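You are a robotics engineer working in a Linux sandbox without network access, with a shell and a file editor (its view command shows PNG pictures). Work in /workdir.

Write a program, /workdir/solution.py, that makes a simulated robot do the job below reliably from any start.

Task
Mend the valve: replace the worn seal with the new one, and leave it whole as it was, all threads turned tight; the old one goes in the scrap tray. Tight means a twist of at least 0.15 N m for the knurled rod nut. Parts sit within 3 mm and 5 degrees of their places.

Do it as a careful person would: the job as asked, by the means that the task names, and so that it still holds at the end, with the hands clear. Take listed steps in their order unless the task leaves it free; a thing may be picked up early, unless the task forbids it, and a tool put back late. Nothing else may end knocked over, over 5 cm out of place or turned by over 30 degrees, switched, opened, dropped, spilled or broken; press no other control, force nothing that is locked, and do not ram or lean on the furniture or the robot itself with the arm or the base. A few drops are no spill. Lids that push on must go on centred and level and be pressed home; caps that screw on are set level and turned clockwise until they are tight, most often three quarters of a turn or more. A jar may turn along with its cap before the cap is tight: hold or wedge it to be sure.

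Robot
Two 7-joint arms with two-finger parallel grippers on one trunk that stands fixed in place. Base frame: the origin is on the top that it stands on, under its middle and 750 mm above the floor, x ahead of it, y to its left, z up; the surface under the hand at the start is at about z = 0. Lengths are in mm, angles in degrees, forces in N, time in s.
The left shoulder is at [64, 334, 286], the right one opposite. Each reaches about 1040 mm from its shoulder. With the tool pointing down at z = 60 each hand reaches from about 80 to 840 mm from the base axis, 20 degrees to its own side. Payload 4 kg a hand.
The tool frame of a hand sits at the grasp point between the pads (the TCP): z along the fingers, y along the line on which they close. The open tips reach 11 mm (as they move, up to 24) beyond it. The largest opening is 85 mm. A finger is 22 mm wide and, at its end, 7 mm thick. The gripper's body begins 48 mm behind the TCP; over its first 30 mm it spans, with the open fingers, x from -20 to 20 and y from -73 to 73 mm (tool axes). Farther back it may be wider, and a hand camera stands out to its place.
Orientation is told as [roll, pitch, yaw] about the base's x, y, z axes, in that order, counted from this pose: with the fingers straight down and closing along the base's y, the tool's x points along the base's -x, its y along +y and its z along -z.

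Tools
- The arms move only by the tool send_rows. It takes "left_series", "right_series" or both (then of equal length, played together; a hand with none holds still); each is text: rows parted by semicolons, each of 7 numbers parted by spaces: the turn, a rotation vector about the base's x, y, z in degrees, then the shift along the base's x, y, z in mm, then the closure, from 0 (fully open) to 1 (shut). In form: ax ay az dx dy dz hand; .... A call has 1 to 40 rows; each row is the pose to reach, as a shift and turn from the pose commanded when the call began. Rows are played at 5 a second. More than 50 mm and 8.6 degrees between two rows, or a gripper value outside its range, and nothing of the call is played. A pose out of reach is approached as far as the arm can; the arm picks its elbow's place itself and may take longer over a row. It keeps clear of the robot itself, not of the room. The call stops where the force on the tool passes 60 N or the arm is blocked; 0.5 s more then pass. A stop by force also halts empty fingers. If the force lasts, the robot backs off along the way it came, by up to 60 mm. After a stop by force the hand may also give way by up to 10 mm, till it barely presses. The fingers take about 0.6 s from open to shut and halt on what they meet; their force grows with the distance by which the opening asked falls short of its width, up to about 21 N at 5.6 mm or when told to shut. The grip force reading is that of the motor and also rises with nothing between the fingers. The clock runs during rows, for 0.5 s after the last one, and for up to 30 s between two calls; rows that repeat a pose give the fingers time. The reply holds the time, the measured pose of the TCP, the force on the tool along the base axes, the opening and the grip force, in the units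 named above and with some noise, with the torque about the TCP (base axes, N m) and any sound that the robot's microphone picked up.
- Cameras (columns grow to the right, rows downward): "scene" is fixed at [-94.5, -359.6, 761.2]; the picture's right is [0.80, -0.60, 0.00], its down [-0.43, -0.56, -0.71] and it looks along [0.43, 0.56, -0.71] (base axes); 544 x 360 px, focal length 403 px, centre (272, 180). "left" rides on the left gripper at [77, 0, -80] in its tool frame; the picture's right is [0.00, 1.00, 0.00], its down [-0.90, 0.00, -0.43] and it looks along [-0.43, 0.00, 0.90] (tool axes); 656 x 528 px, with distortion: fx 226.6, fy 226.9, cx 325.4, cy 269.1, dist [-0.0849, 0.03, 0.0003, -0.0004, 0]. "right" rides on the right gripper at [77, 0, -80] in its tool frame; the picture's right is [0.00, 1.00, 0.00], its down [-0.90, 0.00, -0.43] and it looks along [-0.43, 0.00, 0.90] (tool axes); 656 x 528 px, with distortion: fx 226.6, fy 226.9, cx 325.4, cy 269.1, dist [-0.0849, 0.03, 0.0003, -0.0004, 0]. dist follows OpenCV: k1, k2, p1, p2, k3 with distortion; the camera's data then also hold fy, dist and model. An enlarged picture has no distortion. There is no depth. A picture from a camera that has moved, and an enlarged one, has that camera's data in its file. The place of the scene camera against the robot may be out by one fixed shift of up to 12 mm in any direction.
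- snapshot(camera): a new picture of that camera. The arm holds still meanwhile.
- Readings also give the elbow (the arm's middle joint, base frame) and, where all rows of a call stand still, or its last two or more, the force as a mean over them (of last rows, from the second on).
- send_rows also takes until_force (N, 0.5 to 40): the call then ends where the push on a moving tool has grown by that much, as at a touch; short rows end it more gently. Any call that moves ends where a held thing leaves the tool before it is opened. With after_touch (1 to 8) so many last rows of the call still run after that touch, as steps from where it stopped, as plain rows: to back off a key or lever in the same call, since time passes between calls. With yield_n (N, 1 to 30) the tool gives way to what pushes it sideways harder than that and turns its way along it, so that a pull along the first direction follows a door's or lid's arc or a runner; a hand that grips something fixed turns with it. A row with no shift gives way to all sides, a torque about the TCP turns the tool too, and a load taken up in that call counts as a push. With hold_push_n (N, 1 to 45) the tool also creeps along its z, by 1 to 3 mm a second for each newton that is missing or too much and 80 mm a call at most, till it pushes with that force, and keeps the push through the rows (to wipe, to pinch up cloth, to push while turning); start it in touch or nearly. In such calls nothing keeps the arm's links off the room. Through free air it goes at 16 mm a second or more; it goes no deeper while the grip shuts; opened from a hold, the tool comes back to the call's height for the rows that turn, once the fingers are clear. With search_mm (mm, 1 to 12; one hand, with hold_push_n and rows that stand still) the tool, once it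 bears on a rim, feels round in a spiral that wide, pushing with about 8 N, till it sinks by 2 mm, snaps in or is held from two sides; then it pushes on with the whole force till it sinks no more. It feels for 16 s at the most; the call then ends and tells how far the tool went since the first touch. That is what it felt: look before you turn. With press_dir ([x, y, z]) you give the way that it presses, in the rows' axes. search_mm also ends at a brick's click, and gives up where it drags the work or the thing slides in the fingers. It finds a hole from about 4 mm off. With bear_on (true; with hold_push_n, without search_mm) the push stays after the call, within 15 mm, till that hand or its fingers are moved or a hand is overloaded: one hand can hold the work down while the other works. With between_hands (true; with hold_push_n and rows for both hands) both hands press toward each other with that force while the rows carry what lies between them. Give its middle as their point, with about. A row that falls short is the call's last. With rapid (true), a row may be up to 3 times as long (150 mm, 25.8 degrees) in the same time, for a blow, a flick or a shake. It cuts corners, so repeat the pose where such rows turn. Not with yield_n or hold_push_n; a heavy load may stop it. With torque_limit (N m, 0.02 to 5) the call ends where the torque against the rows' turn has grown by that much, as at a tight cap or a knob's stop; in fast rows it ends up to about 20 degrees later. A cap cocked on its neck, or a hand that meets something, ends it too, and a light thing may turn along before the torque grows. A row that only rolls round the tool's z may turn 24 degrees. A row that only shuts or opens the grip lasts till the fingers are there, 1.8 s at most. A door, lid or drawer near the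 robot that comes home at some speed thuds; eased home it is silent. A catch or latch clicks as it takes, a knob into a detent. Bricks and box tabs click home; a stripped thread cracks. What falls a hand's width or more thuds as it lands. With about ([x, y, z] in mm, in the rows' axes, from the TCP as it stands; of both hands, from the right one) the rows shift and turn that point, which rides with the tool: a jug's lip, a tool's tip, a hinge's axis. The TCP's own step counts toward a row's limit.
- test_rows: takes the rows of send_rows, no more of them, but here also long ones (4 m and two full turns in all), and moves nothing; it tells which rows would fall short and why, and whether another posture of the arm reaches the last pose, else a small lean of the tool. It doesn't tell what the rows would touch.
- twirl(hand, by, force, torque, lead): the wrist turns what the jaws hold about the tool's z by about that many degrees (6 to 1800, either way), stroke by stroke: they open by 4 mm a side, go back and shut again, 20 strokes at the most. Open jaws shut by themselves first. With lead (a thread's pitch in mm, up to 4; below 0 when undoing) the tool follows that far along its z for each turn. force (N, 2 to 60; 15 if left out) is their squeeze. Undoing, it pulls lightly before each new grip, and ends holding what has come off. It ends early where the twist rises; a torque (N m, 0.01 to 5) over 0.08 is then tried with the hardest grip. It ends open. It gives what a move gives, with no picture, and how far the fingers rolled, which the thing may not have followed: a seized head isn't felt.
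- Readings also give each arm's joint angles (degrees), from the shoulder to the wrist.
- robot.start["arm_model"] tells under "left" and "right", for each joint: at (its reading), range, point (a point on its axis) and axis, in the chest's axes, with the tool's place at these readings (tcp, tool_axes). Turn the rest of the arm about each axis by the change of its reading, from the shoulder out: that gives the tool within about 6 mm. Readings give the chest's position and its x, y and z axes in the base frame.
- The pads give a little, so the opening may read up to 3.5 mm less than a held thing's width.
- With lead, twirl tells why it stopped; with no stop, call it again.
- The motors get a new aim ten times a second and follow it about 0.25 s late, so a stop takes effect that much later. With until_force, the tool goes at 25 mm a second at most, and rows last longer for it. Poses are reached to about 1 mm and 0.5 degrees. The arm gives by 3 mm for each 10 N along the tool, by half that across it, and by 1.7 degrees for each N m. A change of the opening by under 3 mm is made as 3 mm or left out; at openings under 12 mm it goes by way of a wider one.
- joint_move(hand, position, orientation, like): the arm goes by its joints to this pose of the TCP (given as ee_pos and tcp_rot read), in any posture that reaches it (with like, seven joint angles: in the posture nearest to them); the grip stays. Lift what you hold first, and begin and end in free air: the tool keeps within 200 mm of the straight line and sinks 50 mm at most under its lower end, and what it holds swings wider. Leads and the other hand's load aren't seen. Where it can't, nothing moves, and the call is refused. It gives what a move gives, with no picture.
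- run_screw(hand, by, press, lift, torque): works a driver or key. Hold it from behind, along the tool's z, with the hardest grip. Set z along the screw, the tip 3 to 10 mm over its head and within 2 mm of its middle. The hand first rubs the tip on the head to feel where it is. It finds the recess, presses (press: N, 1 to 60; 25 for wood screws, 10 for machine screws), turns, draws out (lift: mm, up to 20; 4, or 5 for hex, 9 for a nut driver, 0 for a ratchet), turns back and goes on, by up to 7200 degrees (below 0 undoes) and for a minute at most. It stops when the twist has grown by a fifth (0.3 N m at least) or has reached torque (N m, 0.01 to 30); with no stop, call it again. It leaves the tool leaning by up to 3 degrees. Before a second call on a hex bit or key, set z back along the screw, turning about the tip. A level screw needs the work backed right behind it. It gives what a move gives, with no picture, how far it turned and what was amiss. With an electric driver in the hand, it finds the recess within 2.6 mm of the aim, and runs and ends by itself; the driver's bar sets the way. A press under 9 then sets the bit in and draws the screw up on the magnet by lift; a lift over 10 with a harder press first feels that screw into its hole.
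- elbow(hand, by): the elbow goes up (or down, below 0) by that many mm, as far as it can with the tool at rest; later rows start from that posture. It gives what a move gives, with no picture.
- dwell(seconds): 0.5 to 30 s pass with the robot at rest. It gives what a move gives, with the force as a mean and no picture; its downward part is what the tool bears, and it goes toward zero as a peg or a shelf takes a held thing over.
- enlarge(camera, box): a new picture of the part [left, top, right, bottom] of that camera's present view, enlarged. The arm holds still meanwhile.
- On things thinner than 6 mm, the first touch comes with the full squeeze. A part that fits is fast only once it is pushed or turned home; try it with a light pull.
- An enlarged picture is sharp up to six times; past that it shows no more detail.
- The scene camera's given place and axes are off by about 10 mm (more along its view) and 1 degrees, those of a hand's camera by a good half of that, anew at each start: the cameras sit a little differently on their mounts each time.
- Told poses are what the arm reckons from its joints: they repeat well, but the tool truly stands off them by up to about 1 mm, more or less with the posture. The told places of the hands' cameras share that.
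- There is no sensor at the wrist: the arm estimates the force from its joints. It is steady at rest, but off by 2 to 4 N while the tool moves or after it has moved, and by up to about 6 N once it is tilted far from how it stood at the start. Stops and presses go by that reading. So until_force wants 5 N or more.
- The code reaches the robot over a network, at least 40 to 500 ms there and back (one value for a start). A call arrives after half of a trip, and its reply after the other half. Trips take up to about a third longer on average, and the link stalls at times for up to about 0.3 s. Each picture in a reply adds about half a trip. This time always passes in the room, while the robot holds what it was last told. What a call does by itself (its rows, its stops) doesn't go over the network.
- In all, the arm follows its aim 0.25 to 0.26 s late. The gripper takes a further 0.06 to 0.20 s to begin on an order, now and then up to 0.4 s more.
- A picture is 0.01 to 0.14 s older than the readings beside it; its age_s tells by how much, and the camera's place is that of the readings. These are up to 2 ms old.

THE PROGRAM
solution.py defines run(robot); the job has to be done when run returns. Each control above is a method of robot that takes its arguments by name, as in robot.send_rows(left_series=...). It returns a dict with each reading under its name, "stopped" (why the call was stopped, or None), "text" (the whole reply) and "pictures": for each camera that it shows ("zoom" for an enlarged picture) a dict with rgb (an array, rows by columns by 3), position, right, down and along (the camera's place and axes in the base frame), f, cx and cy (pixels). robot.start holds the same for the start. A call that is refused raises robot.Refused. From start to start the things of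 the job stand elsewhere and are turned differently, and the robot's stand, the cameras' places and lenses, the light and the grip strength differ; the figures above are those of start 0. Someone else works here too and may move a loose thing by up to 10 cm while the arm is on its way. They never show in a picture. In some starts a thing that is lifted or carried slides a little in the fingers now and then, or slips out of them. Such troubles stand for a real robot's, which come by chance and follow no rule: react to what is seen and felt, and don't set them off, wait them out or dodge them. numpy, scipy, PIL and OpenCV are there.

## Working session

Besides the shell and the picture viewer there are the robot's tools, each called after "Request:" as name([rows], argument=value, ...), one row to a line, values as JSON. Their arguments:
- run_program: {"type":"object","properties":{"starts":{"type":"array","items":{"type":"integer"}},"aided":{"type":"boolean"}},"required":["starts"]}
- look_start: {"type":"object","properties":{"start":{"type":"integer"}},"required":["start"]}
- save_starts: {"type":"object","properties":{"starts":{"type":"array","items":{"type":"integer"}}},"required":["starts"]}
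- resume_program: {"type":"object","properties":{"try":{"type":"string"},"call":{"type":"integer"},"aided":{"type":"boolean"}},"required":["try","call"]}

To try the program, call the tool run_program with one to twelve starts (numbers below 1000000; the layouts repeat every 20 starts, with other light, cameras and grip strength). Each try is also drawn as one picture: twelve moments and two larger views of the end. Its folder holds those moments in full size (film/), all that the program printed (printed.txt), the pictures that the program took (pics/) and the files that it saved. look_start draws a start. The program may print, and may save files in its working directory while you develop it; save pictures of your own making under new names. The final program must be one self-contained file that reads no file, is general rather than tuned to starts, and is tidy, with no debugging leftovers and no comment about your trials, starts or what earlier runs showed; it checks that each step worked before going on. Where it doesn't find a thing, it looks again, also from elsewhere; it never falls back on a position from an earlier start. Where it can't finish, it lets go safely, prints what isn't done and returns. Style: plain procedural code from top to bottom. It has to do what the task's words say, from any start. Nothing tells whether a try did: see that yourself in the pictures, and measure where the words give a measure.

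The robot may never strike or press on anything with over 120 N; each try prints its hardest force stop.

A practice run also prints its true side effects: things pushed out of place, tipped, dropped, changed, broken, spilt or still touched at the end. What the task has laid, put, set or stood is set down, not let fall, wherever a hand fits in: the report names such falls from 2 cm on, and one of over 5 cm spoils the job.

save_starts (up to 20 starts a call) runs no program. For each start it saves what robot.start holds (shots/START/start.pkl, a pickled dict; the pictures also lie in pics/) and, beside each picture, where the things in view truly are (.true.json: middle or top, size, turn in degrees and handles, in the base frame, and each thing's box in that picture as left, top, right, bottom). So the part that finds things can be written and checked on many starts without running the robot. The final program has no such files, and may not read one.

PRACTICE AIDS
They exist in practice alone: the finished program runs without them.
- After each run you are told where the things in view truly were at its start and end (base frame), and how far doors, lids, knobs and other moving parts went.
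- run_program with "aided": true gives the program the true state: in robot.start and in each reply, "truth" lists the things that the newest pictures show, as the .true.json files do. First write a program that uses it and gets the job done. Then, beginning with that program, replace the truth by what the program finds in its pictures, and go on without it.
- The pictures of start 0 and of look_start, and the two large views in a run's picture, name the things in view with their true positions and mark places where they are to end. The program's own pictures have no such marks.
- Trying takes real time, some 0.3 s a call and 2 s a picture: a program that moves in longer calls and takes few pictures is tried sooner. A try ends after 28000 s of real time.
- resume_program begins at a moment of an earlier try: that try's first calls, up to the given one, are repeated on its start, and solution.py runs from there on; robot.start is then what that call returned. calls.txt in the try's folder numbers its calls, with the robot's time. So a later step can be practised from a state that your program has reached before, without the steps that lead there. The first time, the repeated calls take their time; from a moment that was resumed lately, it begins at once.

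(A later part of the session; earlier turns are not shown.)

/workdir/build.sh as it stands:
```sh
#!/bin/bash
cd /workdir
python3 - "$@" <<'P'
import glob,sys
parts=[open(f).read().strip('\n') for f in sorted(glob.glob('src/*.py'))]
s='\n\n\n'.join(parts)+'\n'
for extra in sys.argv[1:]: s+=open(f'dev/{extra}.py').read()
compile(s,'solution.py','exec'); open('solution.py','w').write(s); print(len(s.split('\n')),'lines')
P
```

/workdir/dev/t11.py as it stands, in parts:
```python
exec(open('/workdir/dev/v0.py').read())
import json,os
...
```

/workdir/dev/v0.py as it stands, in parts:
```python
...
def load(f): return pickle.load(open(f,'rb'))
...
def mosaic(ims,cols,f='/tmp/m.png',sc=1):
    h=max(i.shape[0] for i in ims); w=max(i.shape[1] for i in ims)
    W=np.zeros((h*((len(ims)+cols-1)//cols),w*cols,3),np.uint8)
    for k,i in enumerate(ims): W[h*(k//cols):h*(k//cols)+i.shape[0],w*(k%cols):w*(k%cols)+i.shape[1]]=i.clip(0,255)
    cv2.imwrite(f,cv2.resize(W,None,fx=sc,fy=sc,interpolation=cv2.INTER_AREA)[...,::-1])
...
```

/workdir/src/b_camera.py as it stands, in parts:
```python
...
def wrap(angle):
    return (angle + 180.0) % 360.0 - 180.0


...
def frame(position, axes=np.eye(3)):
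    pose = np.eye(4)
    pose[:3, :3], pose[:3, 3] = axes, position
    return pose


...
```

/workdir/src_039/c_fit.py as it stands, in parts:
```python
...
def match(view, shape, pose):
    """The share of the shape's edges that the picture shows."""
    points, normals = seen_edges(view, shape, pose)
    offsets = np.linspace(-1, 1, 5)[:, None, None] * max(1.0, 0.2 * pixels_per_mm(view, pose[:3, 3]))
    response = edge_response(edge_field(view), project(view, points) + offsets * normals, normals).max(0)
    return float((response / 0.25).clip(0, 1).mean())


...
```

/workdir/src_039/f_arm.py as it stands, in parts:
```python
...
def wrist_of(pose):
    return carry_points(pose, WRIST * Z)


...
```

```bash
cd /workdir; grep -c "left the tool" runs/0[34]*/log.txt | grep -v ":0" | head -40; echo; grep -A12 ">> cinch" runs/040_start363/log.txt | cut -c1-170 | head -70
```

```text
runs/030_start206/log.txt:2
runs/030_start215/log.txt:4
runs/031_start234/log.txt:6
runs/031_start237/log.txt:4
runs/032_start242/log.txt:4
runs/032_start246/log.txt:4
runs/032_start250/log.txt:2
runs/037_start253/log.txt:2
runs/037_start361/log.txt:4
runs/038_start361/log.txt:8
runs/038_start363/log.txt:8
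runs/039_start341/log.txt:2
runs/039_start356/log.txt:2
runs/040_start361/log.txt:4
runs/040_start382/log.txt:2

>> cinch first nut
436 send l t961 | 190.2 46.3 149.7 | 0.0 -0.1 -5.8 F 0.8 -2.0 -1.5 Tz -0.08 w 30.8 0.1 q 12 -81 48 68
437 send l t968 | 190.4 45.1 149.4 | 0.3 0.1 -125.3 F 1.6 -2.3 0.3 Tz -0.04 w 30.8 0.1 q 51 -17 7 -128
438 enlarge left
     fit 190.17 45.71 93.00 y-90.0 t0.0 -> 190.17 45.71 90.43 y-90.0 t0.0 q0.94
     look first nut OK 
439 send l until_=8 t970 | 190.1 45.7 116.6 | 0.2 0.1 -125.4 F 0.9 -1.7 2.7 Tz 0.18 w 30.8 0.2 q 53 -16 9 -130
440 send l t972 | 189.8 45.9 116.7 | 0.2 0.1 -125.3 F -0.6 -1.0 2.8 Tz 0.16 w 21.6 23.9 q 53 -16 9 -130
441 send l t974 | 194.8 44.4 114.9 | -2.6 -0.9 178.6 F -9.4 26.1 4.8 Tz -0.09 w 22.0 23.9 q 41 -31 19 -84
442 send l t976 | 188.9 45.7 115.0 | -1.9 -1.3 115.8 F 24.4 21.5 -1.6 Tz 0.08 w 22.0 23.7 q 31 -49 34 -38
443 send l t978 | 187.3 44.0 120.5 | -2.4 -0.3 51.7 F 35.4 -13.5 -1.7 Tz -0.16 w 21.2 24.1 q 19 -67 48 10
444 send l t980 | 190.1 45.3 120.5 | 0.1 0.0 -5.2 F -3.1 -0.1 9.6 Tz 0.01 w 22.0 24.0 q 14 -81 56 59
445 send l t982 | 190.1 45.3 120.5 | 0.1 0.0 -5.2 F 0.0 -1.5 1.4 Tz -0.09 w 31.1 0.0 q 14 -81 56 59
>> cinch first nut
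446 send l t983 | 190.2 45.5 150.0 | 0.1 0.0 -5.3 F 0.8 -1.5 -1.6 Tz -0.21 w 31.1 0.0 q 11 -86 51 62
447 send l t990 | 190.7 46.0 149.9 | 0.1 0.0 -125.5 F -0.1 -0.8 -1.1 Tz -0.19 w 31.1 0.0 q 47 -22 9 -129
448 enlarge left
     fit 190.17 45.71 93.00 y-90.0 t0.0 -> 190.17 45.71 90.31 y-90.0 t0.0 q0.95
     look first nut OK 
449 send l until_=8 t993 | 190.4 45.9 116.8 | 0.1 0.0 -125.6 F 0.0 -0.5 1.7 Tz -0.19 w 30.8 0.0 q 49 -20 12 -132
450 send l t994 | 190.3 46.0 117.0 | 0.0 0.0 -125.6 F -0.6 -0.1 1.6 Tz -0.16 w 21.6 23.9 q 49 -20 12 -132
451 send l t996 | 194.3 44.5 115.1 | -2.6 -0.9 178.9 F -8.0 28.4 4.8 Tz 0.04 w 22.0 23.6 q 38 -36 22 -87
452 send l t998 | 188.8 45.6 115.3 | -2.2 -1.5 115.6 F 26.1 20.7 1.1 Tz 0.06 w 21.6 23.8 q 28 -54 37 -42
453 send l t1000 | 187.3 44.1 120.3 | -2.7 -0.5 51.2 F 34.7 -14.2 -5.4 Tz -0.07 w 21.6 23.6 q 18 -72 51 7
454 send l t1003 | 189.5 45.1 120.4 | -0.1 -0.1 -5.3 F -2.7 -0.9 11.4 Tz 0.09 w 22.0 24.0 q 14 -85 58 56
455 send l t1004 | 189.5 45.2 120.4 | -0.1 0.0 -5.3 F -0.7 -1.9 1.4 Tz -0.03 w 31.1 0.0 q 14 -85 58 56
--
>> cinch second nut
527 send l t1175 | 189.3 98.1 150.2 | 0.0 -0.1 -0.8 F 0.0 -0.9 -1.1 Tz -0.23 w 30.8 0.1 q 1 -91 49 60
528 send l t1182 | 189.8 97.9 150.0 | 0.1 0.2 -120.8 F 0.4 -3.4 0.1 Tz -0.01 w 30.8 0.1 q 34 -30 9 -130
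529 enlarge left
     fit 190.19 97.71 93.00 y-90.0 t0.0 -> 190.19 97.71 90.18 y-90.0 t0.0 q0.93
     look second nut OK 
530 send l until_=8 t1185 | 190.1 97.9 117.2 | 0.1 0.1 -120.9 F -0.2 -3.0 2.2 Tz 0.01 w 30.8 0.1 q 38 -27 14 -135
531 send l t1186 | 189.9 98.0 117.2 | 0.1 0.1 -120.8 F -0.6 -2.9 2.2 Tz -0.06 w 22.0 23.9 q 38 -27 14 -135
532 send l t1188 | 194.2 97.0 115.5 | -2.5 -0.8 -176.4 F -8.0 26.0 3.7 Tz -0.05 w 22.0 24.0 q 27 -42 23 -90
533 send l t1190 | 187.4 99.9 116.2 | -2.4 -1.8 120.4 F 23.0 21.6 1.0 Tz 0.22 w 22.0 23.6 q 18 -60 38 -46
534 send l t1192 | 186.8 95.4 120.9 | -3.0 -0.6 55.8 F 38.9 -10.7 -0.4 Tz -0.05 w 22.0 23.5 q 8 -79 53 0
535 send l t1195 | 189.5 97.2 120.5 | -0.1 -0.1 -0.4 F -2.8 -1.6 8.6 Tz 0.14 w 21.6 23.8 q 5 -91 59 49
536 send l t1196 | 189.5 97.2 120.5 | -0.1 -0.1 -0.5 F -0.5 -1.9 0.8 Tz 0.02 w 30.8 0.1 q 6 -91 59 49
>> cinch second nut
537 send l t1197 | 190.0 97.5 150.1 | -0.1 -0.1 -0.9 F 0.4 -1.8 -1.0 Tz -0.15 w 30.8 0.1 q 2 -96 53 53
538 send l t1204 | 190.8 97.8 150.0 | 0.1 0.0 -120.6 F 1.0 -1.7 0.3 Tz 0.05 w 30.8 0.0 q 31 -34 10 -131
539 enlarge left
     fit 190.19 97.71 93.00 y-90.0 t0.0 -> 190.19 97.71 90.15 y-90.0 t0.0 q0.93
     look second nut OK 
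540 send l until_=8 t1207 | 190.3 98.0 117.3 | 0.0 0.0 -120.7 F 0.2 -1.5 1.1 Tz 0.13 w 30.8 0.0 q 35 -31 16 -137
541 send l t1208 | 190.1 98.1 117.2 | 0.0 0.0 -120.7 F -0.5 -1.2 1.1 Tz 0.2 w 22.0 23.9 q 35 -31 16 -137
542 send l t1210 | 194.1 96.7 115.5 | -2.7 -0.5 -176.6 F -12.4 29.0 3.3 Tz -0.07 w 22.0 24.0 q 24 -47 28 -94
543 send l t1212 | 187.6 99.2 116.1 | -2.5 -1.4 120.5 F 22.4 19.0 -0.1 Tz 0.27 w 22.0 23.9 q 16 -64 42 -50
544 send l t1215 | 186.8 95.3 120.3 | -3.0 -0.8 55.7 F 38.9 -8.5 -0.9 Tz -0.17 w 22.0 23.5 q 8 -83 56 -4
545 send l t1217 | 189.0 97.3 120.4 | 0.0 0.0 -0.6 F -3.8 0.8 8.9 Tz 0.1 w 21.6 24.0 q 6 -94 60 46
546 send l t1219 | 189.0 97.3 120.4 | 0.0 0.0 -0.6 F -1.5 -0.6 1.0 Tz -0.01 w 30.8 0.1 q 6 -94 60 46
```

```bash
cd /workdir
cp -r src src_040; ./build.sh hook x_tip; cat dev/tips.sh
```

```text
1599 lines
#!/bin/bash
# compact story of recoveries
awk '/^## DROP/{printf "\n%s %s:", $3,$4} /^## SEEN/{printf " [%s]", $NF} /^## TOOK/{printf " %s,%s,%s@%d", $3,$4,$5,n; laid=0} /^!! MISHAP/&&!/tipped|forced/{s=$0; if (s~/left the tool/) s="SLIP"; else s=substr(s,11,45); printf " !%s@%d", s,n} /^## FOUND/{printf " OK"} /^[0-9]+ send/{n=$1; if ($4 ~ /until_=7/) printf " set%d", $12}' /workdir/runs/$1/log.txt; echo
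```

Request:
run_program(starts=[342,352,356,349,350,358])

```text
start 342: the program ran to its end; ended at 879 s after 358 calls; force stops 0; side effects: gv nut2 is still touched; glue valve leaflet is still touched; picture: runs/041_start342/film.png
truly, at the start (base frame, mm): new seal middle [230.0, -244.0, 7.0], turned -143.0 degrees; air barrel middle [380.0, 13.0, 60.0], turned 45.0 degrees; brass piston middle [380.0, 13.0, 76.0], turned 45.0 degrees; end cover middle [380.0, 13.0, 82.0], turned 45.0 degrees; knurled rod nut middle [362.0, -6.0, 97.0], turned 45.0 degrees; knurled rod nut middle [399.0, 31.0, 97.0], turned 45.0 degrees; scrap tray top [581.0, 204.0, 4.0], turned 45.0 degrees; valve leaflet middle [252.0, 208.0, 133.0], turned 43.0 degrees; scrap tray middle [581.0, 204.0, 20.0], turned 45.0 degrees
truly, at the end (base frame, mm): new seal middle [230.0, -244.0, 7.0], turned -143.0 degrees; air barrel middle [520.0, 39.0, 14.0], turned -32.0 degrees; brass piston middle [452.0, 130.0, 15.0], turned -27.0 degrees; end cover middle [290.0, -81.0, 8.0], turned -91.0 degrees; knurled rod nut middle [419.0, -80.0, 7.0], turned 133.0 degrees; knurled rod nut middle [437.0, -183.0, 89.0], turned -134.0 degrees; worn seal middle [380.0, 13.0, 49.0], turned 45.0 degrees; scrap tray top [581.0, 204.0, 4.0], turned 45.0 degrees; scrap tray middle [581.0, 204.0, 20.0], turned 45.0 degrees; valve leaflet middle [276.0, 214.0, 134.0], turned 55.0 degrees
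piston ok tries 1 82 s; first nut FAILED tries 9 166 s; EXC Mishap('the left hand stopped: stopped in row 2 (left hand): the arm was blocked (upper arm on something outside); the commanded pose is now the measured one')

start 352: the program ran to its end; ended at 3372 s after 1316 calls; force stops 0; side effects: none; picture: runs/041_start352/film.png
truly, at the start (base frame, mm): new seal middle [230.0, 177.0, 7.0], turned -143.0 degrees; air barrel middle [240.0, 22.0, 60.0], turned -90.0 degrees; brass piston middle [240.0, 22.0, 76.0], turned -90.0 degrees; end cover middle [240.0, 22.0, 82.0], turned -90.0 degrees; knurled rod nut middle [240.0, 48.0, 97.0], turned -90.0 degrees; knurled rod nut middle [240.0, -4.0, 97.0], turned -90.0 degrees; scrap tray top [301.0, -184.0, 4.0], turned -58.0 degrees; valve leaflet middle [563.0, 91.0, 133.0], turned -77.0 degrees; scrap tray middle [301.0, -184.0, 20.0], turned -58.0 degrees; parts box middle [690.0, 492.0, 23.0], turned -97.0 degrees
truly, at the end (base frame, mm): new seal middle [373.0, -289.0, 7.0], turned -40.0 degrees; air barrel middle [457.0, -377.0, 14.0], turned 36.0 degrees; brass piston middle [399.0, -651.0, 11.0], turned -5.0 degrees; end cover middle [350.0, 48.0, 8.0], turned -17.0 degrees; knurled rod nut middle [151.0, 70.0, 7.0], turned 126.0 degrees; knurled rod nut middle [420.0, -481.0, 7.0], turned -57.0 degrees; worn seal middle [240.0, 22.0, 49.0], turned -90.0 degrees; scrap tray top [301.0, -184.0, 4.0], turned -58.0 degrees
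piston ok tries 1 82 s; first nut ok tries 1 89 s; piston ok tries 1 87 s; cover ok tries 1 200 s; piston ok tries 1 193 s; new seal ok tries 1 191 s; barrel ok tries 1 239 s; piston FAILED tries 9 1635 s;

start 356: the program ran to its end; ended at 2135 s after 829 calls; force stops 0; side effects: none; picture: runs/041_start356/film.png
truly, at the start (base frame, mm): new seal middle [172.0, 222.0, 7.0], turned -122.0 degrees; air barrel middle [190.0, -28.0, 60.0], turned -90.0 degrees; brass piston middle [190.0, -28.0, 76.0], turned -90.0 degrees; end cover middle [190.0, -28.0, 82.0], turned -90.0 degrees; knurled rod nut middle [190.0, -2.0, 97.0], turned -90.0 degrees; knurled rod nut middle [190.0, -54.0, 97.0], turned -90.0 degrees; scrap tray top [182.0, -188.0, 4.0], turned -70.0 degrees; valve leaflet middle [446.0, -68.0, 133.0], turned -101.0 degrees; scrap tray middle [182.0, -188.0, 20.0], turned -70.0 degrees
truly, at the end (base frame, mm): new seal middle [479.0, 474.0, 7.0], turned 85.0 degrees; air barrel middle [391.0, 382.0, 14.0], turned 122.0 degrees; brass piston middle [359.0, 486.0, 15.0], turned -8.0 degrees; end cover middle [505.0, 321.0, 8.0], turned 42.0 degrees; knurled rod nut middle [209.0, 90.0, 7.0], turned 38.0 degrees; knurled rod nut middle [395.0, 308.0, 7.0], turned -47.0 degrees; worn seal middle [190.0, -28.0, 49.0], turned -90.0 degrees; scrap tray top [182.0, -188.0, 4.0], turned -70.0 degrees; parts box middle [641.0, 442.0, 23.0], turned -97.0 degrees; supply carton middle [615.0, -508.0, 55.0], turned -87.0 degrees; parts box middle [640.0, 786.0, 23.0], turned -83.0 degrees
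piston ok tries 1 182 s; first nut ok tries 1 322 s; piston ok tries 1 154 s; cover ok tries 1 179 s; piston ok tries 1 166 s; new seal ok tries 1 131 s; barrel ok tries 1 204 s; piston ok tries 1 178 s;

start 349: the program ran to its end; ended at 1811 s after 792 calls; force stops 0; side effects: none; picture: runs/041_start349/film.png
truly, at the start (base frame, mm): new seal middle [127.0, 179.0, 7.0], turned 139.0 degrees; air barrel middle [190.0, 72.0, 60.0], turned -90.0 degrees; brass piston middle [190.0, 72.0, 76.0], turned -90.0 degrees; end cover middle [190.0, 72.0, 82.0], turned -90.0 degrees; knurled rod nut middle [190.0, 98.0, 97.0], turned -90.0 degrees; knurled rod nut middle [190.0, 46.0, 97.0], turned -90.0 degrees; scrap tray top [261.0, -170.0, 4.0], turned -72.0 degrees; valve leaflet middle [505.0, -33.0, 133.0], turned -98.0 degrees; scrap tray middle [261.0, -170.0, 20.0], turned -72.0 degrees
truly, at the end (base frame, mm): new seal middle [457.0, 520.0, 7.0], turned -90.0 degrees; air barrel middle [317.0, 229.0, 14.0], turned -29.0 degrees; brass piston middle [424.0, 552.0, 15.0], turned -103.0 degrees; end cover middle [453.0, 356.0, 8.0], turned -58.0 degrees; knurled rod nut middle [70.0, 92.0, 7.0], turned 47.0 degrees; knurled rod nut middle [280.0, 130.0, 7.0], turned 135.0 degrees; worn seal middle [190.0, 72.0, 49.0], turned -90.0 degrees; scrap tray top [261.0, -170.0, 4.0], turned -72.0 degrees; parts box middle [640.0, 542.0, 23.0], turned -97.0 degrees; parts box middle [640.0, 886.0, 23.0], turned -83.0 degrees; supply carton middle [615.0, -408.0, 55.0], turned -87.0 degrees
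piston ok tries 1 156 s; first nut ok tries 1 235 s; piston ok tries 1 259 s; cover ok tries 1 83 s; piston ok tries 1 249 s; new seal ok tries 1 113 s; barrel ok tries 1 65 s; piston ok tries 1 82 s;

start 350: the program ran to its end; ended at 2476 s after 1075 calls; force stops 0; side effects: none; picture: runs/041_start350/film.png
truly, at the start (base frame, mm): new seal middle [121.0, 141.0, 7.0], turned 54.0 degrees; air barrel middle [240.0, 122.0, 60.0], turned -90.0 degrees; brass piston middle [240.0, 122.0, 76.0], turned -90.0 degrees; end cover middle [240.0, 122.0, 82.0], turned -90.0 degrees; knurled rod nut middle [240.0, 148.0, 97.0], turned -90.0 degrees; knurled rod nut middle [240.0, 96.0, 97.0], turned -90.0 degrees; scrap tray top [151.0, -54.0, 4.0], turned -76.0 degrees; valve leaflet middle [447.0, 83.0, 133.0], turned -91.0 degrees; scrap tray middle [151.0, -54.0, 20.0], turned -76.0 degrees; parts box middle [690.0, 592.0, 23.0], turned -97.0 degrees
truly, at the end (base frame, mm): new seal middle [121.0, 141.0, 7.0], turned 54.0 degrees; air barrel middle [221.0, 311.0, 14.0], turned 171.0 degrees; brass piston middle [565.0, -393.0, 15.0], turned -37.0 degrees; end cover middle [377.0, -357.0, 8.0], turned 64.0 degrees; knurled rod nut middle [314.0, 212.0, 7.0], turned 32.0 degrees; knurled rod nut middle [250.0, -20.0, 7.0], turned -10.0 degrees; worn seal middle [240.0, 122.0, 49.0], turned -90.0 degrees; scrap tray top [151.0, -54.0, 4.0], turned -76.0 degrees
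piston ok tries 1 181 s; first nut ok tries 1 64 s; piston ok tries 1 188 s; cover ok tries 1 90 s; piston FAILED tries 9 1322 s;

start 358: the program ran to its end; ended at 2073 s after 821 calls; force stops 0; side effects: none; picture: runs/041_start358/film.png
truly, at the start (base frame, mm): new seal middle [261.0, 161.0, 7.0], turned -147.0 degrees; air barrel middle [190.0, 72.0, 60.0], turned -90.0 degrees; brass piston middle [190.0, 72.0, 76.0], turned -90.0 degrees; end cover middle [190.0, 72.0, 82.0], turned -90.0 degrees; knurled rod nut middle [190.0, 98.0, 97.0], turned -90.0 degrees; knurled rod nut middle [190.0, 46.0, 97.0], turned -90.0 degrees; scrap tray top [174.0, -206.0, 4.0], turned -57.0 degrees; valve leaflet middle [493.0, -43.0, 133.0], turned -69.0 degrees; scrap tray middle [174.0, -206.0, 20.0], turned -57.0 degrees; supply carton middle [615.0, -408.0, 55.0], turned -87.0 degrees
truly, at the end (base frame, mm): new seal middle [411.0, 398.0, 7.0], turned 134.0 degrees; air barrel middle [363.0, 467.0, 14.0], turned 137.0 degrees; brass piston middle [358.0, -189.0, 15.0], turned 166.0 degrees; end cover middle [217.0, -68.0, 8.0], turned 67.0 degrees; knurled rod nut middle [388.0, 365.0, 7.0], turned 48.0 degrees; knurled rod nut middle [280.0, 1.0, 7.0], turned 38.0 degrees; worn seal middle [190.0, 72.0, 49.0], turned -90.0 degrees; scrap tray top [174.0, -206.0, 4.0], turned -57.0 degrees; valve leaflet middle [493.0, -43.0, 133.0], turned -69.0 degrees; scrap tray middle [174.0, -206.0, 20.0], turned -57.0 degrees; supply carton middle [615.0, -408.0, 55.0], turned -87.0 degrees
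piston ok tries 1 172 s; first nut ok tries 1 250 s; piston ok tries 1 78 s; cover ok tries 1 181 s; piston ok tries 1 80 s; new seal ok tries 1 79 s; barrel ok tries 1 201 s; piston ok tries 1 460 s;
```

```bash
cd /workdir; for s in 342 350 352 356 349 358; do echo "== $s"; bash dev/tips.sh 041_start$s | cut -c1-900; done
```

```text
== 342
 !the left hand stopped: stopped in row 2 (left@255 set0 [t0] OK
first nut: [t90] l,w22,lean-15@319 !the left hand stopped: stopped in row 38 (lef@323 !the left hand stopped: stopped in row 5 (left@326 !the left hand stopped: stopped in row 3 (left@330 !the left hand stopped: stopped in row 3 (left@334 !the left hand stopped: stopped in row 3 (left@338 !the left hand stopped: stopped in row 2 (left@342 !the left hand stopped: stopped in row 2 (left@346 !the left hand stopped: stopped in row 2 (left@350 !the left hand stopped: stopped in row 2 (left@354 !the left hand stopped: stopped in row 2 (left@358
== 350

piston 468: [t0] r,w30,lean-30@294 set-30 [t0] OK !the first nut is not between the fingers@328 [t0] OK
piston 518: [t0] r,w12,lean60@389 set60 [t0] OK
cover 469: [t0] OK
piston 534: !the piston is not to be found@533 !the piston is not to be found@599 !the piston is not to be found@665 !the piston is not to be found@733 !the piston is not to be found@798 !the piston is not to be found@866 !the piston is not to be found@934 !the piston is not to be found@1002 !the piston is not to be found@1070
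== 352

piston 445: [t0] OK
first nut: [t0] OK
piston 482: [t0] OK
cover 371: [t0] r,w70,lean-0@386 set0 [t0] OK
piston 497: [t0] r,w12,lean-0@454 set0 [t0] OK
new seal: [t90] r,w29,lean60@521 set-26 [t0] OK
barrel 433: [t90] r,w44,lean-15@589 set68 [t0] OK
piston 387: !the piston is not to be found@707 !the piston is not to be found@782 !the piston is not to be found@856 !the piston is not to be found@932 !the piston is not to be found@1009 !the piston is not to be found@1084 !the piston is not to be found@1161 !the piston is not to be found@1234 !the piston is not to be found@1311
== 356

piston 643: [t0] l,w30,lean60@296 set60 [t0] OK
first nut: [t180] MISS,w0,lean-30@364 [t180] l,w22,lean-30@392 set67 [t90] l,w22,lean-15@426 set68 [t0] OK !SLIP@461 [t0] l,w30,lean40@488 set40 [t0] OK
cover 529: [t0] l,w44,lean40@553 set40 [t0] OK
piston 501: [t0] l,w30,lean-15@620 set-13 [t0] OK
new seal: [t0] OK
barrel 462: [t90] l,w44,lean-15@739 set68 [t0] OK
piston 382: [t115] l,w30,lean-0@805 set68 [t0] OK
== 349

piston 392: [t0] l,w30,lean-0@299 set0 [t0] OK
first nut: [t180] l,w22,lean-30@365 set68 [t90] r,w22,lean0@402 set-30 [t0] OK
piston 529: [t115] l,w30,lean20@471 set68 [t115] l,w31,lean-0@505 set68 [t0] OK
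cover 434: [t0] OK
piston 505: [t115] l,w30,lean60@605 set40 [t115] l,w30,lean-0@655 set68 [t0] OK
new seal: [t0] OK !SLIP@744 [t0] OK
piston 407: [t0] OK
== 358

piston 650: [t0] l,w12,lean-15@289 set-14 [t0] OK
first nut: [t180] l,w22,lean-0@358 set68 [t90] l,w22,lean20@393 set68 [t0] OK
piston 586: [t0] OK
cover 479: [t30] l,w44,lean0@490 set30 [t0] OK
piston 559: [t0] OK
new seal: [t0] OK
barrel 441: [t90] l,w44,lean-15@623 set68 [t0] OK
piston 600: [t115] l,w31,lean60@690 set68 [t115] l,w14,lean-15@725 set68 [t115] l,w31,lean0@759 set-30 [t115] r,w30,lean-15@793 set68 [t0] OK
```

View /workdir/runs/041_start342/film.png

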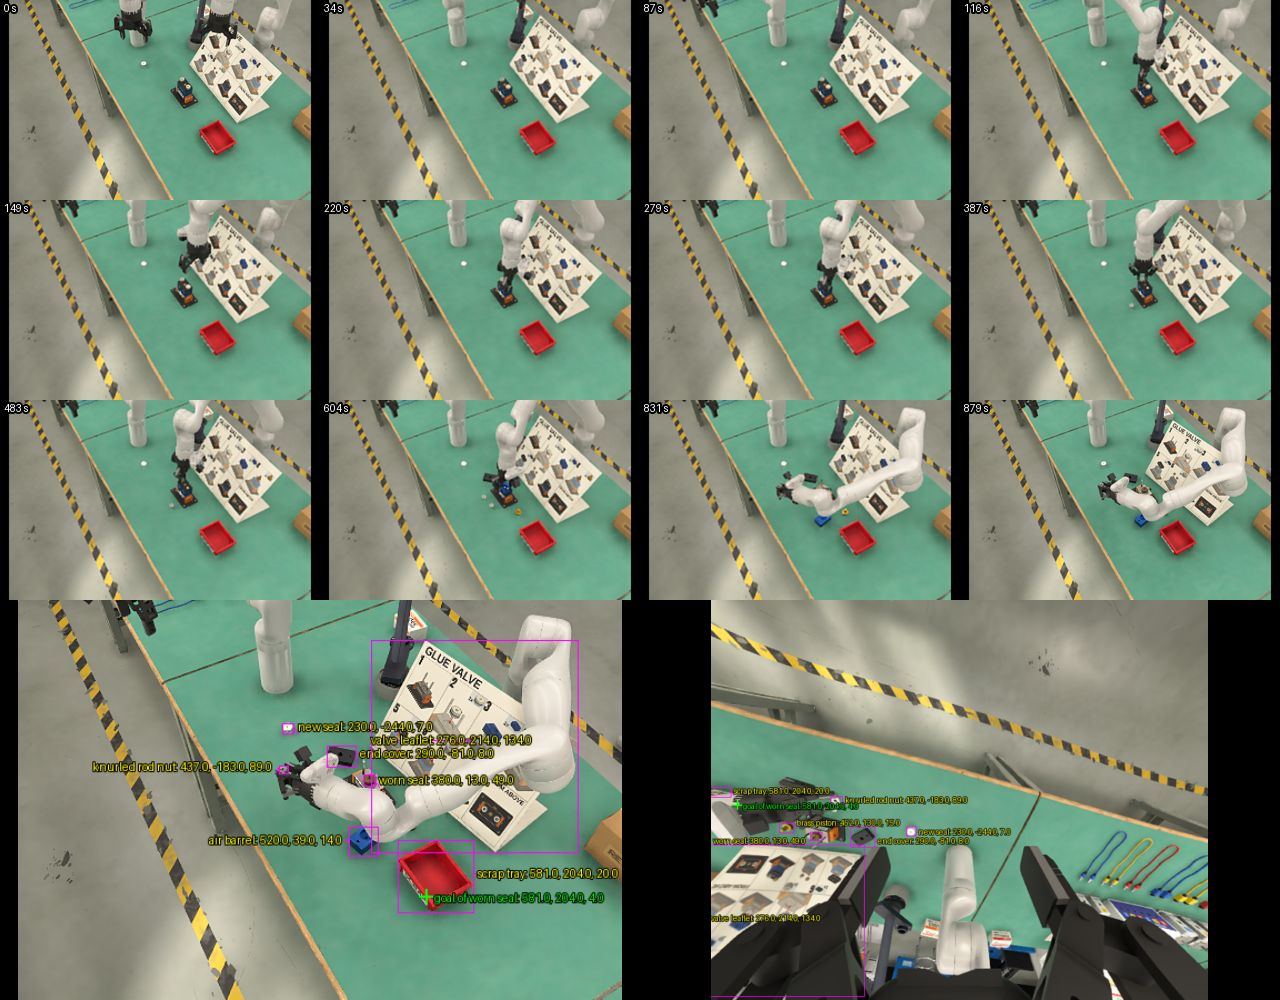

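```bash
cd /workdir; awk '{ if ($1 ~ /^[0-9]+$/) n=$1; if (((n>=248 && n<=266)||(n>=312&&n<=331)) && $2!="enlarge" && $2!="snapshot") print }' runs/041_start342/log.txt | cut -c1-260; python3 - <<'P'
import pickle
d=pickle.load(open('/workdir/start0/start.pkl','rb')) if False else None
import glob
f=glob.glob('/workdir/shots/*/start.pkl')[0]
d=pickle.load(open(f,'rb')); print(d.keys()); print(d['arm_model']['left'])
P
```

```text
248 send l t633 | 460.4 100.2 69.8 | 0.0 -0.1 -179.5 F 0.4 -2.4 1.3 Tz -0.11 w 27.5 0.1 q 37 11 -10 -21
249 send l until_=8 t635 | 459.8 99.7 39.6 | 0.0 -0.1 -179.5 F 1.6 -1.7 1.2 Tz -0.04 w 27.5 0.1 q 36 10 -11 -20
250 send l t637 | 460.0 99.7 40.0 | 0.1 0.0 -179.5 F 1.4 -1.9 2.1 Tz -0.04 w 11.9 28.2 q 36 10 -11 -20
>> take_hold left piston
>> check_grip
     fit 459.94 99.64 0.00 y0.4 t0.0 -> 459.94 99.43 -0.43 y0.4 t0.0 q0.75
     look piston OK 
   grip 0.06 0.20 -40.43 y179.9 t0.1
252 test every row is in reach
253 send l t640 | 459.9 100.4 86.0 | 0.0 0.0 -179.5 F 0.7 -0.2 -0.1 Tz -0.08 w 11.9 28.0 q 37 11 -10 -22
254 send l t649 | 509.2 -112.9 89.2 | 0.7 71.7 -153.5 F 1.2 0.7 0.3 Tz -0.15 w 11.9 27.9 q 100 69 -0 -100 the left upper arm leant on something, up to 39 N hardest press of base, trunk or arm so far: 56 N
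255 send l t650 | 507.1 -116.4 84.2 | 2.7 71.0 -151.8 F -0.8 0.2 -0.1 Tz -0.33 w 11.9 27.8 q 101 69 -1 -101 the left upper arm leant on something, up to 42 N hardest press of base, trunk or arm so far: 64 N stops so far: 1 stopped in row 2 (left hand): the arm
!! MISHAP the left hand stopped: stopped in row 2 (left hand): the arm was blocked (upper arm on something outside); the commanded pose is now the measured one
>> recover
>> free_hands
256 send l t651 | 507.3 -116.2 84.3 | 2.7 71.0 -151.8 F -1.0 0.3 0.0 Tz -0.34 w 11.9 28.1 q 101 69 -1 -101 the left upper arm leant on something, up to 13 N hardest press of base, trunk or arm so far: 64 N stops so far: 1
>> lay_down left
257 test every row is in reach
258 send l t653 | 508.2 -115.0 88.8 | 2.0 71.2 -152.4 F 0.2 0.4 -0.3 Tz -0.29 w 11.9 28.2 q 101 69 -1 -101 the left upper arm leant on something, up to 13 N hardest press of base, trunk or arm so far: 64 N stops so far: 1
259 send l t662 | 479.9 81.3 90.7 | 0.1 6.7 157.7 F -1.3 -1.5 0.0 Tz -0.17 w 11.9 27.6 q 30 -2 3 -12 hardest press of base, trunk or arm so far: 64 N stops so far: 1
260 send l t664 | 450.8 130.9 90.7 | -0.1 0.1 152.7 F -0.4 -0.3 0.0 Tz -0.04 w 11.9 27.8 q 24 -4 4 -3 hardest press of base, trunk or arm so far: 64 N stops so far: 1
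261 send l until_=8 t667 | 450.5 131.2 52.5 | -0.1 0.1 152.7 F -0.6 0.6 0.9 Tz -0.13 w 11.9 27.4 q 24 -4 4 -4 hardest press of base, trunk or arm so far: 64 N stops so far: 1
262 send l until_=7 t670 | 451.4 130.9 40.1 | -0.1 0.2 152.7 F -0.4 0.8 5.8 Tz -0.08 w 11.9 27.3 q 24 -4 4 -4 hardest press of base, trunk or arm so far: 64 N stops so far: 1
263 send l t672 | 451.3 131.0 40.1 | -0.1 0.1 152.7 F -0.1 0.0 1.8 Tz -0.13 w 22.0 0.1 q 24 -4 4 -4 hardest press of base, trunk or arm so far: 64 N stops so far: 1
264 send l t675 | 450.8 131.1 400.9 | -0.1 0.2 152.8 F 0.7 -0.5 1.2 Tz -0.15 w 22.0 0.0 q 23 -6 2 -1 hardest press of base, trunk or arm so far: 64 N stops so far: 1
265 send r t676 | 370.0 -499.9 400.0 | 0.0 0.0 151.2 F -0.8 1.4 -0.4 Tz -0.24 w 85.3 0.1 q -32 -4 0 -0 hardest press of base, trunk or arm so far: 64 N stops so far: 1
266 send l t678 | 451.0 131.2 400.2 | -0.1 0.1 152.8 F 0.7 -0.7 0.9 Tz -0.14 w 22.0 0.1 q 23 -6 2 -1 hardest press of base, trunk or arm so far: 64 N stops so far: 1
312 send l t791 | 465.0 -56.7 399.7 | -0.1 0.0 161.3 F 0.6 -1.1 0.8 Tz -0.05 w 46.7 0.0 q 39 -15 10 -29 hardest press of base, trunk or arm so far: 64 N stops so far: 1
313 join l t795 | 369.4 500.2 399.9 | -0.1 0.2 -151.5 F -0.8 1.2 0.6 Tz -0.07 w 46.7 0.0 q -28 1 -0 1 hardest press of base, trunk or arm so far: 64 N stops so far: 1
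314 test every row is in reach
315 send l t798 | 369.7 499.9 399.9 | -0.1 0.1 -151.1 F -1.2 0.7 1.2 Tz -0.12 w 30.7 0.0 q -28 1 0 0 hardest press of base, trunk or arm so far: 64 N stops so far: 1
316 send l t807 | 512.0 -109.4 368.8 | 0.3 -14.8 17.7 F 0.2 -0.6 0.3 Tz -0.26 w 30.7 0.2 q 43 -34 41 107 hardest press of base, trunk or arm so far: 64 N stops so far: 1
317 send l t810 | 511.3 -109.2 77.4 | 0.0 -15.1 17.9 F -1.3 -0.2 -0.2 Tz -0.12 w 30.7 0.0 q 36 -33 48 84 hardest press of base, trunk or arm so far: 64 N stops so far: 1
318 send l until_=8 t813 | 511.8 -109.5 28.1 | 0.0 -15.1 17.9 F -1.6 -0.2 1.9 Tz -0.12 w 30.7 0.1 q 36 -31 50 81 hardest press of base, trunk or arm so far: 64 N stops so far: 1
319 send l t815 | 511.8 -109.5 28.2 | 0.0 -15.1 17.9 F -1.4 -0.2 1.9 Tz -0.11 w 21.5 27.7 q 36 -31 50 81 hardest press of base, trunk or arm so far: 64 N stops so far: 1
## TOOK l w22 lean-15
>> free_hands
320 send l t816 | 511.8 -109.5 28.2 | 0.0 -15.1 17.9 F -1.5 -0.1 2.1 Tz -0.12 w 21.5 27.6 q 36 -31 50 81 hardest press of base, trunk or arm so far: 64 N stops so far: 1
>> lay_down left
321 test every row is in reach
322 send l t819 | 511.9 -109.8 70.1 | 0.0 -15.1 17.9 F 0.5 -0.4 0.6 Tz -0.24 w 21.5 28.1 q 36 -32 48 83 hardest press of base, trunk or arm so far: 64 N stops so far: 1
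323 send l t828 | 452.5 -175.2 94.7 | -3.5 59.8 52.2 F -1.4 0.0 0.9 Tz 0.23 w 21.5 27.8 q 3 -64 5 96 the left upper arm leant on something, up to 68 N hardest press of base, trunk or arm so far: 67 N stops so far: 2 stopped in row 38 (left hand): the arm was b
!! MISHAP the left hand stopped: stopped in row 38 (left hand): the arm was blocked (upper arm on something outside); the commanded pose is now the measured one
>> recover
>> free_hands
324 send l t830 | 453.3 -175.4 96.3 | -3.9 59.7 51.8 F -1.6 -2.0 1.3 Tz 0.08 w 21.5 27.7 q 3 -64 5 96 the left upper arm leant on something, up to 18 N hardest press of base, trunk or arm so far: 67 N stops so far: 2
>> lay_down left
325 test every row is in reach
326 send l t833 | 439.2 -168.6 108.2 | -5.1 63.6 51.3 F -1.0 0.1 0.5 Tz 0.4 w 21.5 28.0 q 1 -62 -3 102 the left upper arm leant on something, up to 69 N hardest press of base, trunk or arm so far: 68 N stops so far: 3 stopped in row 5 (left hand): the arm was 
!! MISHAP the left hand stopped: stopped in row 5 (left hand): the arm was blocked (upper arm on something outside); the commanded pose is now the measured one
>> recover
>> free_hands
327 send l t835 | 439.3 -168.5 108.0 | -5.0 63.6 51.3 F -1.2 0.1 0.5 Tz 0.4 w 21.5 27.6 q 1 -62 -3 102 hardest press of base, trunk or arm so far: 68 N stops so far: 3
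>> lay_down left
328 test every row is in reach
329 send l t838 | 442.1 -170.0 112.1 | -1.3 67.2 56.2 F -1.3 -1.9 -1.1 Tz 0.23 w 21.5 27.8 q -0 -63 -5 102 the left upper arm leant on something, up to 38 N hardest press of base, trunk or arm so far: 68 N stops so far: 3
330 send l t840 | 455.8 -172.2 101.9 | -6.7 65.6 51.2 F -1.2 -0.5 0.3 Tz 0.33 w 21.5 27.7 q 1 -63 -3 103 the left upper arm leant on something, up to 93 N hardest press of base, trunk or arm so far: 108 N stops so far: 4 stopped in row 3 (left hand): the arm w
!! MISHAP the left hand stopped: stopped in row 3 (left hand): the arm was blocked (upper arm on something outside); the commanded pose is now the measured one
>> recover
>> free_hands
331 send l t842 | 456.6 -172.4 104.5 | -7.5 65.3 50.5 F -1.0 -0.3 1.5 Tz 0.33 w 21.5 28.0 q 1 -63 -3 103 the left upper arm leant on something, up to 34 N hardest press of base, trunk or arm so far: 108 N stops so far: 4
>> lay_down left
dict_keys(['stopped', 'text', 'time_s', 'left_ee_pos', 'left_tcp_rot', 'left_wrist_force', 'left_torque', 'left_gripper_width', 'left_grip_force', 'left_joint angles', 'left_elbow', 'right_ee_pos', 'right_tcp_rot', 'right_wrist_force', 'right_torque', 'right_gripper_width', 'right_grip_force', 'right_joint angles', 'right_elbow', 'chest position', 'chest axes', 'pictures', 'arm_model'])
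{'at': [3.23, 1.01, -7.8, 93.63, 0.14, 85.28, 168.91], 'range': [[-175.0, 175.0], [-126.0, 126.0], [-175.0, 175.0], [2.0, 145.0], [-175.0, 175.0], [-117.0, 117.0], [-175.0, 175.0]], 'point': [[60.0, 330.0, -128.3], [60.3, 335.4, 0.0], [64.4, 341.5, 210.4], [66.8, 335.1, 420.7], [269.5, 289.0, 403.9], [373.1, 268.6, 395.4], [373.4, 268.4, 227.9]], 'axis': [[0.0, 0.0, -1.0], [0.0564, 0.9984, 0.0], [0.0176, -0.001, 0.9998], [0.1913, 0.9815, -0.0024], [0.9783, -0.1909, -0.0807], [0.1915, 0.9815, 0.0001], [0.0016, -0.0002, -1.0]], 'slides': [False, False, False, False, False, False, False], 'tcp': [373.6, 268.4, 85.9], 'tool_axes': [[-1.0, -0.0009, -0.0016], [-0.0009, 1.0, -0.0002], [0.0016, -0.0002, -1.0]]}
```

```bash
cd /workdir; grep -l "leant on\|blocked" runs/0[2-4]*/log.txt; echo; for f in $(grep -l "leant on\|blocked" runs/0[2-4]*/log.txt); do echo $f; grep -m2 "leant on\|blocked" $f | cut -c1-230; done; head -c 1500 runs/041_start342/calls.txt; grep -n "^25[345] " runs/041_start342/calls.txt | cut -c1-300
```

```text
runs/020_start27/log.txt
runs/041_start342/log.txt

runs/020_start27/log.txt
695 send l until_=7 t1554 | 69.7 -130.1 59.2 | -0.3 68.1 21.0 F 0.1 0.2 -1.4 Tz 0.13 w 43.9 29.6 q 11 -87 47 70 the left forearm leant on something, up to 6 N
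runs/041_start342/log.txt
254 send l t649 | 509.2 -112.9 89.2 | 0.7 71.7 -153.5 F 1.2 0.7 0.3 Tz -0.15 w 11.9 27.9 q 100 69 -0 -100 the left upper arm leant on something, up to 39 N hardest press of base, trunk or arm so far: 56 N
255 send l t650 | 507.1 -116.4 84.2 | 2.7 71.0 -151.8 F -0.8 0.2 -0.1 Tz -0.33 w 11.9 27.8 q 101 69 -1 -101 the left upper arm leant on something, up to 42 N hardest press of base, trunk or arm so far: 64 N stops so far: 1 stopped
1 1.4 s send_rows
2 2.8 s send_rows
3 4.1 s send_rows
4 12.2 s joint_move
5 13.4 s send_rows
6 21.7 s joint_move
7 24.1 s send_rows
8 24.5 s snapshot
9 27.9 s send_rows
10 28.3 s snapshot
11 30.9 s send_rows
12 31.3 s snapshot
13 33.6 s send_rows
14 33.9 s snapshot
15 35.4 s send_rows
16 39.6 s joint_move
17 42.1 s send_rows
18 42.4 s snapshot
19 45.9 s send_rows
20 46.2 s snapshot
21 48.9 s send_rows
22 49.2 s snapshot
23 51.5 s send_rows
24 51.9 s snapshot
25 54.9 s send_rows
26 55.2 s enlarge
27 63.9 s send_rows
28 64.2 s enlarge
29 79.6 s send_rows
30 80.0 s enlarge
31 82.0 s send_rows
32 87.0 s joint_move
33 91.5 s send_rows
34 93.6 s send_rows
35 93.9 s enlarge
36 96.8 s send_rows
37 97.2 s enlarge
38 101.7 s send_rows
39 102.0 s enlarge
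40 105.1 s send_rows
41 107.0 s send_rows
42 107.4 s enlarge
43 111.7 s send_rows
44 112.0 s enlarge
45 116.3 s send_rows
46 116.7 s enlarge
47 120.9 s send_rows
48 121.3 s enlarge
49 124.1 s send_rows
50 126.0 s send_rows
51 126.4 s enlarge
52 129.5 s send_rows
53 133.9 s joint_move
54 138.8 s send_rows
55 140.9 s send_rows
56 141.3 s enlarge
57 144.2 s send_rows
58 144.6 s enlarge
59 149.1 s send_rows
60 150.4 s send_rows
61 150.8 s enlarge
62 153.8 s send_rows
63 155.7 s send_rows
64 156.1 s enlarge
65 160.1 s send_rows
66 160.5 s enlarge
67 164.8 s send_rows
68 165.2 s enlarge
69 169.4 s send_rows
70 169.8 s enlarge
71 172.6 s send_rows
72 174.5 s send_rows
73 174.9 s enlarge
74 178.0 s send_rows
75 180.7 s send_rows
76 181.0 s enla253:253 639.7 s send_rows
254:254 648.6 s send_rows
255:255 649.8 s send_rows
```

```bash
cd /workdir; cat > dev/t12.py <<'P'
exec(open('/workdir/dev/v0.py').read())
import re
rows=[]
for f in sorted(glob.glob('/workdir/runs/0[34]*/log.txt')):
    for l in open(f):
        m=re.match(r'(\d+) send ([lr]) .*?\| (\S+) (\S+) (\S+) \| (\S+) (\S+) (\S+) F .* q (\S+) (\S+) (\S+) (\S+)',l)
        if not m: continue
        v=[float(x) for x in m.groups()[2:]]; h=m.group(2)
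        P=frame(v[:3],Rotation.from_euler('xyz',v[3:6],True).as_matrix())
        if v[2]>130: continue
        sh=np.array([64,334. if h=='l' else -334.,286]); w=wrist_of(P); line=w-sh; s=np.linalg.norm(line); u=line/s
        al=min(421,(s*s+421**2-314**2)/(2*s)); r=np.sqrt(421**2-al**2)
        up=Z-u*u[2]; up/=np.linalg.norm(up); side=np.cross(u,up)
        ang=np.radians(np.arange(-100,101))
        E=sh+al*u+r*(np.cos(ang)[:,None]*up+np.sin(ang)[:,None]*side)
        az=np.degrees(np.arctan2(E[:,1]-sh[1],E[:,0]-sh[0])); want=-v[6] if h=='l' else v[6]
        k=np.abs(wrap(az-want)).argmin()
        rows.append((np.degrees(np.arccos(P[2,2].clip(-1,1))),np.degrees(ang[k]),np.degrees(np.arctan2(P[:3,2]@side,P[:3,2]@up)),E[k,2],abs(wrap(az-want))[k],s))
R=np.array(rows); print(len(R))
import matplotlib; matplotlib.use('Agg'); import matplotlib.pyplot as plt
fig,a=plt.subplots(1,3,figsize=(15,5))
a[0].scatter(R[:,2],R[:,1],c=R[:,0],s=4); a[0].set_xlabel('planar swivel'); a[0].set_ylabel('true swivel'); a[0].grid()
a[1].scatter(R[:,0],R[:,3],c=R[:,5],s=4); a[1].set_xlabel('lean'); a[1].set_ylabel('elbow z'); a[1].grid()
a[2].scatter(R[:,5],R[:,3],c=R[:,0],s=4); a[2].set_xlabel('span'); a[2].grid()
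plt.savefig('/tmp/m.png',dpi=80)
P
python3 dev/t12.py
```

```text
14268Traceback (most recent call last):
  File "/workdir/dev/t12.py", line 20, in <module>
    import matplotlib; matplotlib.use('Agg'); import matplotlib.pyplot as plt
    ^^^^^^^^^^^^^^^^^
ModuleNotFoundError: No module named 'matplotlib'
```

```bash
cd /workdir; python3 - <<'P'
s=open('dev/t12.py').read()
s=s[:s.index('import matplotlib')]+'''
def scat(x,y,c,xr,yr,lab):
    im=np.full((420,420,3),255,np.uint8)
    px=lambda a,b:(int((a-xr[0])/(xr[1]-xr[0])*400)+10,410-int((b-yr[0])/(yr[1]-yr[0])*400))
    for a in np.linspace(*xr,5): cv2.line(im,px(a,yr[0]),px(a,yr[1]),(200,200,200)); cv2.putText(im,'%d'%a,px(a,yr[0]),0,.4,(0,0,0))
    for b in np.linspace(*yr,5): cv2.line(im,px(xr[0],b),px(xr[1],b),(200,200,200)); cv2.putText(im,'%d'%b,px(xr[0],b),0,.4,(0,0,0))
    col=cv2.applyColorMap(((c-c.min())/np.ptp(c)*255).astype(np.uint8),cv2.COLORMAP_TURBO)[:,0,::-1]
    for a,b,k in zip(x,y,col): cv2.circle(im,px(a,b),2,k.tolist(),-1)
    cv2.putText(im,lab,(60,25),0,.5,(0,0,0)); return im
mosaic([scat(R[:,2],R[:,1],R[:,0],(-100,100),(-100,100),'true swivel vs planar (colour lean)'),scat(R[:,0],R[:,3],R[:,5],(0,80),(200,720),'elbow z vs lean (colour span)'),scat(R[:,5],R[:,3],R[:,0],(250,750),(200,720),'elbow z vs span (colour lean)')],3)
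'''
open('dev/t12.py','w').write(s)
P
python3 dev/t12.py
```

```text
14268
```

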